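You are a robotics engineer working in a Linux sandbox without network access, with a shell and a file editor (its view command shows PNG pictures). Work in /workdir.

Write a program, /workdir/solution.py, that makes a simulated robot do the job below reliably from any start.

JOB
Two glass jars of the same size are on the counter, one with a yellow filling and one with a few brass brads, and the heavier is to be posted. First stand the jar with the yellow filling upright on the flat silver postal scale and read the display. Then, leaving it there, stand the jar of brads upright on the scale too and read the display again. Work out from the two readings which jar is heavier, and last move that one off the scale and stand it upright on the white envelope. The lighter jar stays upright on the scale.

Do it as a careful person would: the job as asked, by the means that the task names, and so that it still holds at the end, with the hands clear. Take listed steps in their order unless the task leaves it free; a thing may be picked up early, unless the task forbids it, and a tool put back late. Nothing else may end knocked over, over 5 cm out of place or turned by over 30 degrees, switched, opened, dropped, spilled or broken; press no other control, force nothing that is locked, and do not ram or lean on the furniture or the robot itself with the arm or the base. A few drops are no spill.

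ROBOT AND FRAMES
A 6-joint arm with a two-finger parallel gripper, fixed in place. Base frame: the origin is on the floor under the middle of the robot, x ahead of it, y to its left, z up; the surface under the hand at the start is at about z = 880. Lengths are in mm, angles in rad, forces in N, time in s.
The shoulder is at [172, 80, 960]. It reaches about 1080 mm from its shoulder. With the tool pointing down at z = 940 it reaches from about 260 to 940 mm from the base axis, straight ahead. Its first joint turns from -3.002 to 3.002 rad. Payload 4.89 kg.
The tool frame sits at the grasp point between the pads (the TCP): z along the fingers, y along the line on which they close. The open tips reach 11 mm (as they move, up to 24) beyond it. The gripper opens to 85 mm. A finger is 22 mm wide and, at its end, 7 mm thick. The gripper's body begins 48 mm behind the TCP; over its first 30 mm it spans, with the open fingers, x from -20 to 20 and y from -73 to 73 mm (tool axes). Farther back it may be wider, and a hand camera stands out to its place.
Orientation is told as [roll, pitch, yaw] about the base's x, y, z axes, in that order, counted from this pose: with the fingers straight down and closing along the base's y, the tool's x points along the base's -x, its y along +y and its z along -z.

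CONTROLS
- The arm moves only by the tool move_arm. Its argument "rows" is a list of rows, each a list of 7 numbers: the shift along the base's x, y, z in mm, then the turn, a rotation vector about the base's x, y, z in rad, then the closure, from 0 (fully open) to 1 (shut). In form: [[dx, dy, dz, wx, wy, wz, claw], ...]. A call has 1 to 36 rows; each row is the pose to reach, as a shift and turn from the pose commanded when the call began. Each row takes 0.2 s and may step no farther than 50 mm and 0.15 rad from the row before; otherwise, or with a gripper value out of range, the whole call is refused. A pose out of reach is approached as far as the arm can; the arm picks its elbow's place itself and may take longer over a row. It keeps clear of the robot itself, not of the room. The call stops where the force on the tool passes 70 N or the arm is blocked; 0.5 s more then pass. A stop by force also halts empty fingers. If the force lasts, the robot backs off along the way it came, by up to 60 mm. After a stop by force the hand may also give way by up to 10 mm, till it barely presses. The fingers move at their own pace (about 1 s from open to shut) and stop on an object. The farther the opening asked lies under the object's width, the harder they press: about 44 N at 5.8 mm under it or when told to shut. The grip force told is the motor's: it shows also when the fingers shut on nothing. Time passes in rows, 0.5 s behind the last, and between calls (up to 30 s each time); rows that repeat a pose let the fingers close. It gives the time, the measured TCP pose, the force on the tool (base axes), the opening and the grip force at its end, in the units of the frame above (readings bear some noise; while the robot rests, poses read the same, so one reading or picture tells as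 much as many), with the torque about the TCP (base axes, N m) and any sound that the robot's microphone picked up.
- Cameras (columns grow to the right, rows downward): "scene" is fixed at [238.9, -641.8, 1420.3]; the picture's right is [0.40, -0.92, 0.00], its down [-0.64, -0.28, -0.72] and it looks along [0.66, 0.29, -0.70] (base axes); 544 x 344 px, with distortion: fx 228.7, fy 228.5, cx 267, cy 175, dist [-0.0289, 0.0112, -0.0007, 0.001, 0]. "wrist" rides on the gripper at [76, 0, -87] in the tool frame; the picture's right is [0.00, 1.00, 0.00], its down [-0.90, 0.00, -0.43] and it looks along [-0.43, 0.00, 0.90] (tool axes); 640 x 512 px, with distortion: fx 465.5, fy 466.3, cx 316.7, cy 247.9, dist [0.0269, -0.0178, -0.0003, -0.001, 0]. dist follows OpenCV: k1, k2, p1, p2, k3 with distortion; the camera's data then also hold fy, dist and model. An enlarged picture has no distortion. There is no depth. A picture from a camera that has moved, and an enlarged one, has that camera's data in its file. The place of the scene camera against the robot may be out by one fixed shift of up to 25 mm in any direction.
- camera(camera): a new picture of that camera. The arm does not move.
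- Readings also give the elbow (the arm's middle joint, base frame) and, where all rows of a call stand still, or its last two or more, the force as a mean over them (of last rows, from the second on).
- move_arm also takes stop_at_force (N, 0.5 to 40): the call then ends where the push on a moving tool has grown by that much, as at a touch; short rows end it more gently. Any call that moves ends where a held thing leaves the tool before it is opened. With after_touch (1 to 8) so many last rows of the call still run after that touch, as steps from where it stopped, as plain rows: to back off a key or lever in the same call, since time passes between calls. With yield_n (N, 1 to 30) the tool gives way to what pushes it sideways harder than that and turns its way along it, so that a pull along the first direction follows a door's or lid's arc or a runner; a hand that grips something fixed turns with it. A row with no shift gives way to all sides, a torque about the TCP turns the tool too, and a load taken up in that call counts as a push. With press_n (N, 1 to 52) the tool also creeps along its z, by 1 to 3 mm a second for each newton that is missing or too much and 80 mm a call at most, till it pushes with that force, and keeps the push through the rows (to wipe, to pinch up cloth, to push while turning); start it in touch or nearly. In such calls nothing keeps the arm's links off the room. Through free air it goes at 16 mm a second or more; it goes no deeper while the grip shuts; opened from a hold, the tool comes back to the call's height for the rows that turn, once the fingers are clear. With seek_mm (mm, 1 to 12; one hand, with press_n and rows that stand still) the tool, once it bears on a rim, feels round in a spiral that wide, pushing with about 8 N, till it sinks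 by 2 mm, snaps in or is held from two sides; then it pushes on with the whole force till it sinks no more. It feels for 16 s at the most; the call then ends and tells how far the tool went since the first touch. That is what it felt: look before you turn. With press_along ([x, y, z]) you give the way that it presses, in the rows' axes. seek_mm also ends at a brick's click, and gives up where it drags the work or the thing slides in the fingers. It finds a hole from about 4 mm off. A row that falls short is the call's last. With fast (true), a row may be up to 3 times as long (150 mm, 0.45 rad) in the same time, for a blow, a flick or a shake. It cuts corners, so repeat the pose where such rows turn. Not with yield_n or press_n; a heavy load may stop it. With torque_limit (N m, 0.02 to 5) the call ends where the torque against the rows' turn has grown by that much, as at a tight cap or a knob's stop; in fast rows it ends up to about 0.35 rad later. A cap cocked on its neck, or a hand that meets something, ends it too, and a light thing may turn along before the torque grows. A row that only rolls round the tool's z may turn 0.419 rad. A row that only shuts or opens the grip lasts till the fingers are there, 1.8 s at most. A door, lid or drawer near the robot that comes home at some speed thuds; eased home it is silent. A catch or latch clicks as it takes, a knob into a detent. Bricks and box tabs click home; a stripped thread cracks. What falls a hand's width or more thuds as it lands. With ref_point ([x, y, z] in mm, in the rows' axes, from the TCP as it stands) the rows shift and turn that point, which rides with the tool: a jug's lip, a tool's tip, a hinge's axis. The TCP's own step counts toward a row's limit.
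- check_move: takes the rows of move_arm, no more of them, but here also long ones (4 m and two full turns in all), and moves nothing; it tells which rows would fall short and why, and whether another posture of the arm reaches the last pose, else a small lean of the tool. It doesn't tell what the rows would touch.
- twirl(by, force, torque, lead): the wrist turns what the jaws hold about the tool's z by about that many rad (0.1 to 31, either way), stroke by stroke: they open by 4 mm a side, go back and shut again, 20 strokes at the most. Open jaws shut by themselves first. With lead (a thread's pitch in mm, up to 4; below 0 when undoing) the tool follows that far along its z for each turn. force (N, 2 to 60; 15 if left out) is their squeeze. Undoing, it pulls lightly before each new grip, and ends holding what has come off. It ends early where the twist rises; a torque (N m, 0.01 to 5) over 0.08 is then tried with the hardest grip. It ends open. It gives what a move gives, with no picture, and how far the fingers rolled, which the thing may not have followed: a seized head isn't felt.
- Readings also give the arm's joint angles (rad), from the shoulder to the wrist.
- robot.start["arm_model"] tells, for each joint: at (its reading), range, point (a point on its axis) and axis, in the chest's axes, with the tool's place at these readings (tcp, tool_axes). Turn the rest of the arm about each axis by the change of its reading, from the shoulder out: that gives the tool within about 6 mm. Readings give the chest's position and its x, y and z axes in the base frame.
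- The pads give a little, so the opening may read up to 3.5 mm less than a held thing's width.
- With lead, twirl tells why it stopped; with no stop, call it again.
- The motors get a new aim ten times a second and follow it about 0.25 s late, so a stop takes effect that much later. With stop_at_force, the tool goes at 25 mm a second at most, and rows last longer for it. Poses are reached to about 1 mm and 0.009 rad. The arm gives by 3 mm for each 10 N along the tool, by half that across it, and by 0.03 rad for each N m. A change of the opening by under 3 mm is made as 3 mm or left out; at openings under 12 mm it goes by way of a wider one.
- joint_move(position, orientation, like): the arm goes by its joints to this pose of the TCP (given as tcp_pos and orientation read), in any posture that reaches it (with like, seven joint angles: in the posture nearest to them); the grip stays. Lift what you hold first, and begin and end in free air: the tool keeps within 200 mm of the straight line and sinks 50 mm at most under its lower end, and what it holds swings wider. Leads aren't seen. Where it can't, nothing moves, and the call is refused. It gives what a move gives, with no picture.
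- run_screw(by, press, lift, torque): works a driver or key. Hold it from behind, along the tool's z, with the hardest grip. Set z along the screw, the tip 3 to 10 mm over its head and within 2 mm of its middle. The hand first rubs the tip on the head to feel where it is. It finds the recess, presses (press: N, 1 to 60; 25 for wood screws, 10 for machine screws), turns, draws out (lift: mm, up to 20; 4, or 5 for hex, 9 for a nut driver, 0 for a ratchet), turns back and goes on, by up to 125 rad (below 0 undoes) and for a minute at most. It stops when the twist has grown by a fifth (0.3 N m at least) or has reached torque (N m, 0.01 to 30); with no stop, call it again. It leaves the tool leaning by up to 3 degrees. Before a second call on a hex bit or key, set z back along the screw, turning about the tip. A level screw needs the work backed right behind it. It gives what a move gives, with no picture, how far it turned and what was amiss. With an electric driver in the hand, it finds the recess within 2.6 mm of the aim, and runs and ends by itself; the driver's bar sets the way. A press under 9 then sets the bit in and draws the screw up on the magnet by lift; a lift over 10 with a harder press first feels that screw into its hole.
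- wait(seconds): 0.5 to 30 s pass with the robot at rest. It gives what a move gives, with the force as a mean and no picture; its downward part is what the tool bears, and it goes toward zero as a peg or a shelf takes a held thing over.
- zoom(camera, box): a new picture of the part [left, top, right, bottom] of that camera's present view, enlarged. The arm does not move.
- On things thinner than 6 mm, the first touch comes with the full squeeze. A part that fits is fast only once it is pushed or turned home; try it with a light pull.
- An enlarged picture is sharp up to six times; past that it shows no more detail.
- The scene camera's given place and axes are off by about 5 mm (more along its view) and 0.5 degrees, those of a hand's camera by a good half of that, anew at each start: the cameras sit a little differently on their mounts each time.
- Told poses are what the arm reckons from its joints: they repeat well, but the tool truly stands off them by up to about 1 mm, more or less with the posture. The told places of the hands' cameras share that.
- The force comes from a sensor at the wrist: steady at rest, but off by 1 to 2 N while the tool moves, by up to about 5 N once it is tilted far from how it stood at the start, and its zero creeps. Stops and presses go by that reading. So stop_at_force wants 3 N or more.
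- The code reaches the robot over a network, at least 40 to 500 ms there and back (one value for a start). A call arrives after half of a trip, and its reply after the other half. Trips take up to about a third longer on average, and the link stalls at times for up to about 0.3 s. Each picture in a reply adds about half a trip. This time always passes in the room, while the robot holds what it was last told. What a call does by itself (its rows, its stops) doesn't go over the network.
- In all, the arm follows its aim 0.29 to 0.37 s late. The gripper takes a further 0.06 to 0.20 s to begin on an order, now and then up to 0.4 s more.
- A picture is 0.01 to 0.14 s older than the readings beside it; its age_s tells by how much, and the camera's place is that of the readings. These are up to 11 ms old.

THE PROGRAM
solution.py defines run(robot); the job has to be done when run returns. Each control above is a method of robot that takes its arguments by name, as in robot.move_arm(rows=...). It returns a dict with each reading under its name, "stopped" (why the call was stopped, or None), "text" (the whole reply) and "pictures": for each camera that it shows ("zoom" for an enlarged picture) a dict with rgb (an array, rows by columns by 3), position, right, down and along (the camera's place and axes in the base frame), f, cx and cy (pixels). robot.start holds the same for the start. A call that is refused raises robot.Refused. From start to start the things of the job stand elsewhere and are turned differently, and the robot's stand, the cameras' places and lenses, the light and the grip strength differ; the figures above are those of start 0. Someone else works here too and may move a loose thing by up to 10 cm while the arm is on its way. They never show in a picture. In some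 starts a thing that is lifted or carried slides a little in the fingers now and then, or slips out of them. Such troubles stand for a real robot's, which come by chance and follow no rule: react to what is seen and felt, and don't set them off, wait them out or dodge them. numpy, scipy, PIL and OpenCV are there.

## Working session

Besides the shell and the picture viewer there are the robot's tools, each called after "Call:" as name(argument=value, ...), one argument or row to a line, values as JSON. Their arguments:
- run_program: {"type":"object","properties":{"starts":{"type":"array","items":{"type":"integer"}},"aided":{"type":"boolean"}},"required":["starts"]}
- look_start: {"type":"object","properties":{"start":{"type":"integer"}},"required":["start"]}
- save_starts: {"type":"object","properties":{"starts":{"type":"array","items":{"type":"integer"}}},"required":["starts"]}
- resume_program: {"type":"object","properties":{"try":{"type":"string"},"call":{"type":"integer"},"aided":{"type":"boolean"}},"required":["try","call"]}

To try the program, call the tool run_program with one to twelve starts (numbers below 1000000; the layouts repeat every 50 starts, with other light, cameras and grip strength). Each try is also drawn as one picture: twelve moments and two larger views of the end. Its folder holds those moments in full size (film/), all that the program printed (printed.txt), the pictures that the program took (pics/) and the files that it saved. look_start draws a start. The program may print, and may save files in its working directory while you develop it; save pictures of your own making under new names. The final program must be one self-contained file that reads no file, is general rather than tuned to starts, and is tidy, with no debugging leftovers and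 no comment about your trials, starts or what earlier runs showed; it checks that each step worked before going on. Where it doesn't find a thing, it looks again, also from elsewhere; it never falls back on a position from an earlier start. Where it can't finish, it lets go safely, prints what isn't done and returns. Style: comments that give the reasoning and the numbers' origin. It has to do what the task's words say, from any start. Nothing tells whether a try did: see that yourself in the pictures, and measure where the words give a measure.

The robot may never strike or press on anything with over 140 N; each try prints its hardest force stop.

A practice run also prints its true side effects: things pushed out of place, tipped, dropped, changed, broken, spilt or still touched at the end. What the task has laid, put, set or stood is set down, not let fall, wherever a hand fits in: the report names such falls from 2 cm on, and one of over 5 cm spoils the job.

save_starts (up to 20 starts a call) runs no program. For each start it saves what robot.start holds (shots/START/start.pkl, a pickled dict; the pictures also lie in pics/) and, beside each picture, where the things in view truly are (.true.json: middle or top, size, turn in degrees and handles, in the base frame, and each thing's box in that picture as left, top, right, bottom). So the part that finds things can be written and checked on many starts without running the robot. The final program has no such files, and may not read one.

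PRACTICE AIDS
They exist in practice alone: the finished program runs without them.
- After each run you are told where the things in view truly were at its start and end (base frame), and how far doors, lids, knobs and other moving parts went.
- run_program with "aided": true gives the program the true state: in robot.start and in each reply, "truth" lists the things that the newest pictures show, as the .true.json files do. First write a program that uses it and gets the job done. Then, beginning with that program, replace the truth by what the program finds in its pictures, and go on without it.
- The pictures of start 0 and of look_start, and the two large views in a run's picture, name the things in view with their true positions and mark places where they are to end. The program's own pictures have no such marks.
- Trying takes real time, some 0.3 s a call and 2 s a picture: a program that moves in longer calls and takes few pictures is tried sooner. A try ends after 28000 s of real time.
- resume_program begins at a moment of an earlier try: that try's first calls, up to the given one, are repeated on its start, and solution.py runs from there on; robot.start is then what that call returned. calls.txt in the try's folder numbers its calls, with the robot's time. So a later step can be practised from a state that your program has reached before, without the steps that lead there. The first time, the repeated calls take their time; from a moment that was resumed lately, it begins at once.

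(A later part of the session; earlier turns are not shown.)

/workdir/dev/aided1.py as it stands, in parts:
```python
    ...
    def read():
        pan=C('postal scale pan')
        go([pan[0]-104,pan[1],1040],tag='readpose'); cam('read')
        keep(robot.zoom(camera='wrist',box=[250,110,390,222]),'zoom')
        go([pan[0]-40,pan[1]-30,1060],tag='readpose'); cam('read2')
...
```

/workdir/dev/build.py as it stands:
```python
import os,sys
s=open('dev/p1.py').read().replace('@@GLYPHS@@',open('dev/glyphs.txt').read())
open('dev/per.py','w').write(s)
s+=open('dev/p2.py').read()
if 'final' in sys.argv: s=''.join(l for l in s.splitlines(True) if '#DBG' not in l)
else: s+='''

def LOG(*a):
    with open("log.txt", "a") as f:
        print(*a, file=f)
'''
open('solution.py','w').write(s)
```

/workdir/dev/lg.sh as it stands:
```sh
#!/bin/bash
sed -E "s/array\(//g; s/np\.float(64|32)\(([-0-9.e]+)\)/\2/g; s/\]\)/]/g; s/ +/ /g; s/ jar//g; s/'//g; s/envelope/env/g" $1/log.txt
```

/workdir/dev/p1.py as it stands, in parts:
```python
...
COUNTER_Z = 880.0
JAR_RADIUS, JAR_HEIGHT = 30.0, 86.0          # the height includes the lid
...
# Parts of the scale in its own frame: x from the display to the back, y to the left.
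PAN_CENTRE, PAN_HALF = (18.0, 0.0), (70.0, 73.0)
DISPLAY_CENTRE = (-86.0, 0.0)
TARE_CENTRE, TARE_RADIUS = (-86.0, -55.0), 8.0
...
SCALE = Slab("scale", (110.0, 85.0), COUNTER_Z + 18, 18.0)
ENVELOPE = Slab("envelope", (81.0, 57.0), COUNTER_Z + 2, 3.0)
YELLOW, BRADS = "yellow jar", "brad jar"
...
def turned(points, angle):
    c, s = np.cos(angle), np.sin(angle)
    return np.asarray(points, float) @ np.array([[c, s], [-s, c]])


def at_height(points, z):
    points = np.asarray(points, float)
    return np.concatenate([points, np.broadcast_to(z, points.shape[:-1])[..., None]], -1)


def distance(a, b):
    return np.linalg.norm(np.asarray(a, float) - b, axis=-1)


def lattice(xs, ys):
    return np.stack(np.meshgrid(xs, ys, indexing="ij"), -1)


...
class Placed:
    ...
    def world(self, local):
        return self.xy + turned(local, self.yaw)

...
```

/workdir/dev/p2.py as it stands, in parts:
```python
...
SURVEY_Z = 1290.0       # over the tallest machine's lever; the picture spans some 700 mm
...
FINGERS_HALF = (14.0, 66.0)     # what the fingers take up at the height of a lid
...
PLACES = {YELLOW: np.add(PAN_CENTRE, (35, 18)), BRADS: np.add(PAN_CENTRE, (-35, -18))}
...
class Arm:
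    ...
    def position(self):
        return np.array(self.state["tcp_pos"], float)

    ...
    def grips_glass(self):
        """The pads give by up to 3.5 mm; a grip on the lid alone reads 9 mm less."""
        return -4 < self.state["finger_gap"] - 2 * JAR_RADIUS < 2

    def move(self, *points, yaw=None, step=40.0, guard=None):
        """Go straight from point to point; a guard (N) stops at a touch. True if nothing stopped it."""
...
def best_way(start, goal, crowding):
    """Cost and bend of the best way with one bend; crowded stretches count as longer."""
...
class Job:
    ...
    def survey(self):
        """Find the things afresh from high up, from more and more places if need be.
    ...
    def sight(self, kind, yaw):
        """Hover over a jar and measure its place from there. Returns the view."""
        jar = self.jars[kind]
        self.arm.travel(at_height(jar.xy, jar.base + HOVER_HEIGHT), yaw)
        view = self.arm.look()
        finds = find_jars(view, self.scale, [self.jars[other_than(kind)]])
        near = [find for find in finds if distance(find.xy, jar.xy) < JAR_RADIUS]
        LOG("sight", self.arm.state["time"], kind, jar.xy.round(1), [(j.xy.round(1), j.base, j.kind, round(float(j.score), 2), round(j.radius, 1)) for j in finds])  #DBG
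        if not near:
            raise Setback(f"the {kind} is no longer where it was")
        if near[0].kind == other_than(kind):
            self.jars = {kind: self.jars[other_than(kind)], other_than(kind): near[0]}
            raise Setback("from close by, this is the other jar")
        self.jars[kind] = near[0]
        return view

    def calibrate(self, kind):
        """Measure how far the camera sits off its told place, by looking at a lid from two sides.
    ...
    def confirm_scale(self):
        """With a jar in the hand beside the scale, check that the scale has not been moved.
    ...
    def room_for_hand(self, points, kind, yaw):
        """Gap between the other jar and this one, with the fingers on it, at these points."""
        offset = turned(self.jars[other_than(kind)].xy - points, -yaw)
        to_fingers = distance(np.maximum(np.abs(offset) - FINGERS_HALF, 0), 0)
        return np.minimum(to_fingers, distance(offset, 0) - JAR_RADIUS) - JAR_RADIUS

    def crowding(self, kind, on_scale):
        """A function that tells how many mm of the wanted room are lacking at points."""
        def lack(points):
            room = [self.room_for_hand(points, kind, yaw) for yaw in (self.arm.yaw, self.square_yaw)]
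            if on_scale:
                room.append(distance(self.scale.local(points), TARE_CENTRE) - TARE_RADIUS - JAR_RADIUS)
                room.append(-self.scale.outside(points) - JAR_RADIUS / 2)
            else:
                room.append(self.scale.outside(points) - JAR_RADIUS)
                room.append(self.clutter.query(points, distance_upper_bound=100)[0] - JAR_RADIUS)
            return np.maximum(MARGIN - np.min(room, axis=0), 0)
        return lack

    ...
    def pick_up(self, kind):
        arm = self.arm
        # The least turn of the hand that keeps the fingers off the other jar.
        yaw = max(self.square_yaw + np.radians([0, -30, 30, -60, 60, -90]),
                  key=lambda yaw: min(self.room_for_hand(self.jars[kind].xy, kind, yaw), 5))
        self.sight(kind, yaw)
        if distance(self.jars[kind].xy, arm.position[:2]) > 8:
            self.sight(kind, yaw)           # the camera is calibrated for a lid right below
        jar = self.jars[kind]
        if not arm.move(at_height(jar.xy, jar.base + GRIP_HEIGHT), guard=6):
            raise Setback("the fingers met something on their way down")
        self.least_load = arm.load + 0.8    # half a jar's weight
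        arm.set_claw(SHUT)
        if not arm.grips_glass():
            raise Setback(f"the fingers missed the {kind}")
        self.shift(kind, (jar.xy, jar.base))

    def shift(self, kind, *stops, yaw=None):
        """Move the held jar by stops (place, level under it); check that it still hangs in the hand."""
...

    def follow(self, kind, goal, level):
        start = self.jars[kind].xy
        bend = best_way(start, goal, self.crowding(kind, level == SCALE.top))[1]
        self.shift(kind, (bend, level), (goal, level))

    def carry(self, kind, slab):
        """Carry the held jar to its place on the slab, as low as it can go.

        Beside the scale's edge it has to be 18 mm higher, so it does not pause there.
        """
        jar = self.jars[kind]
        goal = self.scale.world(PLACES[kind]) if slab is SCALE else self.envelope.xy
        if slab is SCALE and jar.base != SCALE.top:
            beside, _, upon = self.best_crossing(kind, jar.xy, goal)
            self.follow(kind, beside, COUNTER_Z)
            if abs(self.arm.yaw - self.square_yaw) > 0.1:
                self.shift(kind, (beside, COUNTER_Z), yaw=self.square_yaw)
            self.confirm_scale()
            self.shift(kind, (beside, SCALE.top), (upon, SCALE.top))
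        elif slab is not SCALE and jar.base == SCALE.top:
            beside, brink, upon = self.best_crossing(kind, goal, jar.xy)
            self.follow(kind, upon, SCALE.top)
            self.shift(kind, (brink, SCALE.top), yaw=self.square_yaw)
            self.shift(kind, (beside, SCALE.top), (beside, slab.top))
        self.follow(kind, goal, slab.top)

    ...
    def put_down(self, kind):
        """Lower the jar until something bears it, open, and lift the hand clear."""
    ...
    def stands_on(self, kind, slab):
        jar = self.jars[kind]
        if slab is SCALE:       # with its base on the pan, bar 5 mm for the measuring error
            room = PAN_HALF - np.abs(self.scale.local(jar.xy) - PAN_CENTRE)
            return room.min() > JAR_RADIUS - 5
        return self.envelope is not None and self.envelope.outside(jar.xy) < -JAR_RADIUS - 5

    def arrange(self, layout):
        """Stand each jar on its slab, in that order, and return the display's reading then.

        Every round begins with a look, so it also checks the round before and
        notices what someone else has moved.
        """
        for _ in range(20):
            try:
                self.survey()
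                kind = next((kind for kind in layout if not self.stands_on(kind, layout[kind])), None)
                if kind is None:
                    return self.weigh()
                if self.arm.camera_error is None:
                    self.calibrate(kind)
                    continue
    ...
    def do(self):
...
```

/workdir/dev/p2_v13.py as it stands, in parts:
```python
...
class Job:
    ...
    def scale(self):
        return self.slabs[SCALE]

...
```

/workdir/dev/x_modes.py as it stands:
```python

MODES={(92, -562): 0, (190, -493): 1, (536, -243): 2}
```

Call:
run_program(
  starts=[27,30,26],
  aided=true,
)

```text
start 27: the program ran to its end; ended at 419 s after 207 calls; force stops 0; side effects: none; picture: runs/017_start27/film.png
truly, at the start (base frame, mm): bell jar middle [600.0, -510.0, 921.0], turned 90.0 degrees; postal scale pan top [638.0, -345.0, 898.0], turned -90.0 degrees; brad jar middle [470.0, -510.0, 921.0], turned 90.0 degrees; envelope middle [571.0, -665.0, 881.0], turned -79.0 degrees; lid middle [470.0, -510.0, 959.0], turned 90.0 degrees
truly, at the end (base frame, mm): bell jar middle [672.0, -329.0, 939.0], turned 90.0 degrees; postal scale pan top [638.0, -345.0, 898.0], turned -90.0 degrees; brad jar middle [571.0, -667.0, 924.0], turned 105.0 degrees; envelope middle [571.0, -665.0, 881.0], turned -79.0 degrees; lid middle [672.0, -329.0, 977.0], turned 90.0 degrees; postal scale tare button middle [534.0, -400.0, 899.0], slid to -0.0 (shut 0.0, open 2.0); bag sealer arm middle [675.0, -90.0, 1027.0], turned to -0.0 degrees (shut 0.0, open 24.0); postal scale middle [620.0, -345.0, 889.0], turned -90.0 degrees; wax pellet middle [706.0, -491.0, 888.0], turned 55.0 degrees; pencil sharpener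 middle [840.0, -400.0, 934.0], turned -90.0 degrees; lid middle [571.0, -667.0, 961.0], turned 105.0 degrees; wax pellet middle [706.0, -515.0, 888.0], turned 108.0 degrees; wax pellet middle [734.0, -491.0, 888.0], turned 55.0 degrees; coloured pencil middle [862.0, -252.0, 957.0], turned 174.0 degrees; wax pellet middle [734.0, -515.0, 888.0], turned 117.0 degrees; wax pellet middle [706.0, -539.0, 888.0], turned 51.0 degrees
truly, parts that move: bag sealer arm turns from 0 (shut) to 24 (open) degrees: -0 at the start, -0 to -0 on the way, -0 at the end; postal scale tare button slides from 0 (shut) to 2 (open) mm: -0 at the start, -0 to -0 on the way, -0 at the end; wax warmer power switch slides from 0 (shut) to 14 (open) mm: 0 at the start, 0 to 0 on the way, 0 at the end; shavings tray slides from 0 (shut) to 60 (open) mm: 0 at the start, 0 to 0 on the way, 0 at the end; badge press lever turns from 0 (shut) to 55 (open) degrees: -0 at the start, -0 to -0 on the way, -0 at the end; price labeller print button slides from 0 (shut) to 3 (open) mm: -0 at the start, -0 to -0 on the way, -0 at the end; price labeller six dollar button slides from 0 (shut) to 3 (open) mm: -0 at the start, -0 to -0 on the way, -0 at the end; price labeller five dollar button slides from 0 (shut) to 3 (open) mm: -0 at the start, -0 to -0 on the way, -0 at the end
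mode 0
Once more: the scale is no longer where it was.
Once more: the brad jar slipped or met something.
Once more: the brad jar slipped or met something.
The display read 170 g, then 347 g: the yellow jar weighs 170 g, the brad jar 177 g.
Once more: the brad jar slipped or met something.
Done: the brad jar stands on the envelope and the yellow jar on the scale.

start 30: the program ran to its end; ended at 550 s after 279 calls; force stops 0; side effects: none; picture: runs/017_start30/film.png
truly, at the start (base frame, mm): bell jar middle [600.0, -460.0, 921.0], turned 90.0 degrees; postal scale pan top [638.0, -295.0, 898.0], turned -90.0 degrees; brad jar middle [470.0, -460.0, 921.0], turned 90.0 degrees; envelope middle [540.0, -632.0, 881.0], turned 165.0 degrees; lid middle [470.0, -460.0, 959.0], turned 90.0 degrees; brass brad middle [457.0, -458.0, 892.0], turned -77.0 degrees; brass brad middle [461.0, -470.0, 892.0], turned 28.0 degrees; brass brad middle [465.0, -447.0, 892.0], turned 1.0 degrees; brass brad middle [470.0, -460.0, 892.0], turned 76.0 degrees; brass brad middle [475.0, -473.0, 892.0], turned 47.0 degrees; brass brad middle [479.0, -450.0, 892.0], turned -56.0 degrees; brass brad middle [483.0, -462.0, 892.0], turned 61.0 degrees; postal scale tare button middle [534.0, -350.0, 899.0], slid to -0.0 (shut 0.0, open 2.0); lid middle [600.0, -460.0, 959.0], turned 90.0 degrees
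truly, at the end (base frame, mm): bell jar middle [609.0, -233.0, 939.0], turned 105.0 degrees; postal scale pan top [638.0, -295.0, 898.0], turned -90.0 degrees; brad jar middle [594.0, -316.0, 939.0], turned 94.0 degrees; envelope middle [540.0, -632.0, 881.0], turned 165.0 degrees; lid middle [609.0, -233.0, 977.0], turned 105.0 degrees; lid middle [594.0, -316.0, 977.0], turned 94.0 degrees; bag sealer arm middle [676.0, -39.0, 1027.0], turned to -0.0 degrees (shut 0.0, open 24.0); brass brad middle [580.0, -313.0, 910.0], turned -72.0 degrees; brass brad middle [586.0, -327.0, 910.0], turned 31.0 degrees; postal scale middle [620.0, -295.0, 889.0], turned -90.0 degrees; postal scale tare button middle [534.0, -350.0, 899.0], slid to -0.0 (shut 0.0, open 2.0); coloured pencil middle [862.0, -202.0, 957.0], turned 174.0 degrees; bag sealer middle [700.0, -103.0, 924.0], turned -90.0 degrees; coloured pencil middle [882.0, -229.0, 958.0], turned -66.0 degrees; coloured pencil middle [895.0, -198.0, 957.0], turned 54.0 degrees; pencil sharpener middle [840.0, -350.0, 934.0], turned -90.0 degrees
truly, parts that move: postal scale tare button slides from 0 (shut) to 2 (open) mm: -0 at the start, -0 to -0 on the way, -0 at the end; bag sealer arm turns from 0 (shut) to 24 (open) degrees: -0 at the start, -0 to -0 on the way, -0 at the end; wax warmer power switch slides from 0 (shut) to 14 (open) mm: 0 at the start, 0 to 0 on the way, 0 at the end; shavings tray slides from 0 (shut) to 60 (open) mm: 0 at the start, 0 to 0 on the way, 0 at the end; badge press lever turns from 0 (shut) to 55 (open) degrees: -0 at the start, -0 to -0 on the way, -0 at the end
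mode 1
Once more: the brad jar slipped or met something.
Once more: the brad jar slipped or met something.
Once more: the yellow jar slipped or met something.
Once more: the fingers met something on their way down.
Once more: the yellow jar slipped or met something.
Once more: the fingers met something on their way down.
Once more: the yellow jar slipped or met something.
Once more: the yellow jar slipped or met something.
Once more: the yellow jar slipped or met something.
Once more: the yellow jar slipped or met something.
Once more: the yellow jar slipped or met something.
Once more: the yellow jar slipped or met something.
Once more: the fingers met something on their way down.
Once more: the yellow jar slipped or met something.
Once more: the yellow jar slipped or met something.
Once more: the yellow jar slipped or met something.
Once more: the fingers met something on their way down.
Once more: the fingers met something on their way down.
Once more: the yellow jar slipped or met something.
Once more: the yellow jar slipped or met something.
Not done, from weighing both jars on: it keeps going wrong.

start 26: the program ran to its end; ended at 273 s after 140 calls; force stops 0; side effects: none; picture: runs/017_start26/film.png
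truly, at the start (base frame, mm): bell jar middle [500.0, -460.0, 921.0], turned 90.0 degrees; postal scale pan top [538.0, -295.0, 898.0], turned -90.0 degrees; brad jar middle [370.0, -460.0, 921.0], turned 90.0 degrees; envelope middle [477.0, -604.0, 881.0], turned -27.0 degrees; bag sealer arm middle [575.0, -40.0, 1027.0], turned to -0.0 degrees (shut 0.0, open 24.0); postal scale middle [520.0, -295.0, 889.0], turned -90.0 degrees; lid middle [500.0, -460.0, 959.0], turned 90.0 degrees; postal scale tare button middle [434.0, -350.0, 899.0], slid to -0.0 (shut 0.0, open 2.0); coloured pencil middle [762.0, -202.0, 957.0], turned 174.0 degrees; bag sealer middle [600.0, -104.0, 924.0], turned -90.0 degrees; coloured pencil middle [782.0, -229.0, 958.0], turned -66.0 degrees; pencil sharpener middle [740.0, -350.0, 934.0], turned -90.0 degrees; coloured pencil middle [796.0, -198.0, 957.0], turned 54.0 degrees; lid middle [370.0, -460.0, 959.0], turned 90.0 degrees; shavings tray middle [728.0, -350.0, 900.0], slid to 0.0 (shut 0.0, open 60.0); wax pellet middle [606.0, -441.0, 888.0], turned 55.0 degrees
truly, at the end (base frame, mm): bell jar middle [574.0, -275.0, 939.0], turned 90.0 degrees; postal scale pan top [538.0, -290.0, 898.0], turned -92.0 degrees; brad jar middle [479.0, -605.0, 924.0], turned 104.0 degrees; envelope middle [477.0, -604.0, 881.0], turned -27.0 degrees; lid middle [574.0, -275.0, 977.0], turned 90.0 degrees; bag sealer arm middle [575.0, -40.0, 1027.0], turned to -0.0 degrees (shut 0.0, open 24.0); postal scale tare button middle [433.0, -342.0, 899.0], slid to -0.0 (shut 0.0, open 2.0); postal scale middle [520.0, -289.0, 889.0], turned -92.0 degrees; lid middle [479.0, -605.0, 961.0], turned 104.0 degrees; wax pellet middle [606.0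, -441.0, 888.0], turned 55.0 degrees; pencil sharpener middle [740.0, -350.0, 934.0], turned -90.0 degrees; wax pellet middle [606.0, -465.0, 888.0], turned 108.0 degrees; wax pellet middle [634.0, -441.0, 888.0], turned 55.0 degrees; coloured pencil middle [762.0, -202.0, 957.0], turned 174.0 degrees
truly, parts that move: bag sealer arm turns from 0 (shut) to 24 (open) degrees: -0 at the start, -0 to -0 on the way, -0 at the end; postal scale tare button slides from 0 (shut) to 2 (open) mm: -0 at the start, -0 to -0 on the way, -0 at the end; shavings tray slides from 0 (shut) to 60 (open) mm: 0 at the start, 0 to 0 on the way, 0 at the end; badge press lever turns from 0 (shut) to 55 (open) degrees: -0 at the start, -0 to -0 on the way, -0 at the end; wax warmer power switch slides from 0 (shut) to 14 (open) mm: 0 at the start, 0 to 0 on the way, 0 at the end; badge press ram slides from 0 (shut) to 29 (open) mm: -0 at the start, -0 to -0 on the way, -0 at the end; badge die tray slides from 0 (shut) to 125 (open) mm: 0 at the start, 0 to 0 on the way, 0 at the end
mode 2
Once more: the yellow jar slipped or met something.
Once more: the scale is no longer where it was.
The display read 170 g, then 347 g: the yellow jar weighs 170 g, the brad jar 177 g.
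Once more: the brad jar slipped or met something.
Done: the brad jar stands on the envelope and the yellow jar on the scale.
```

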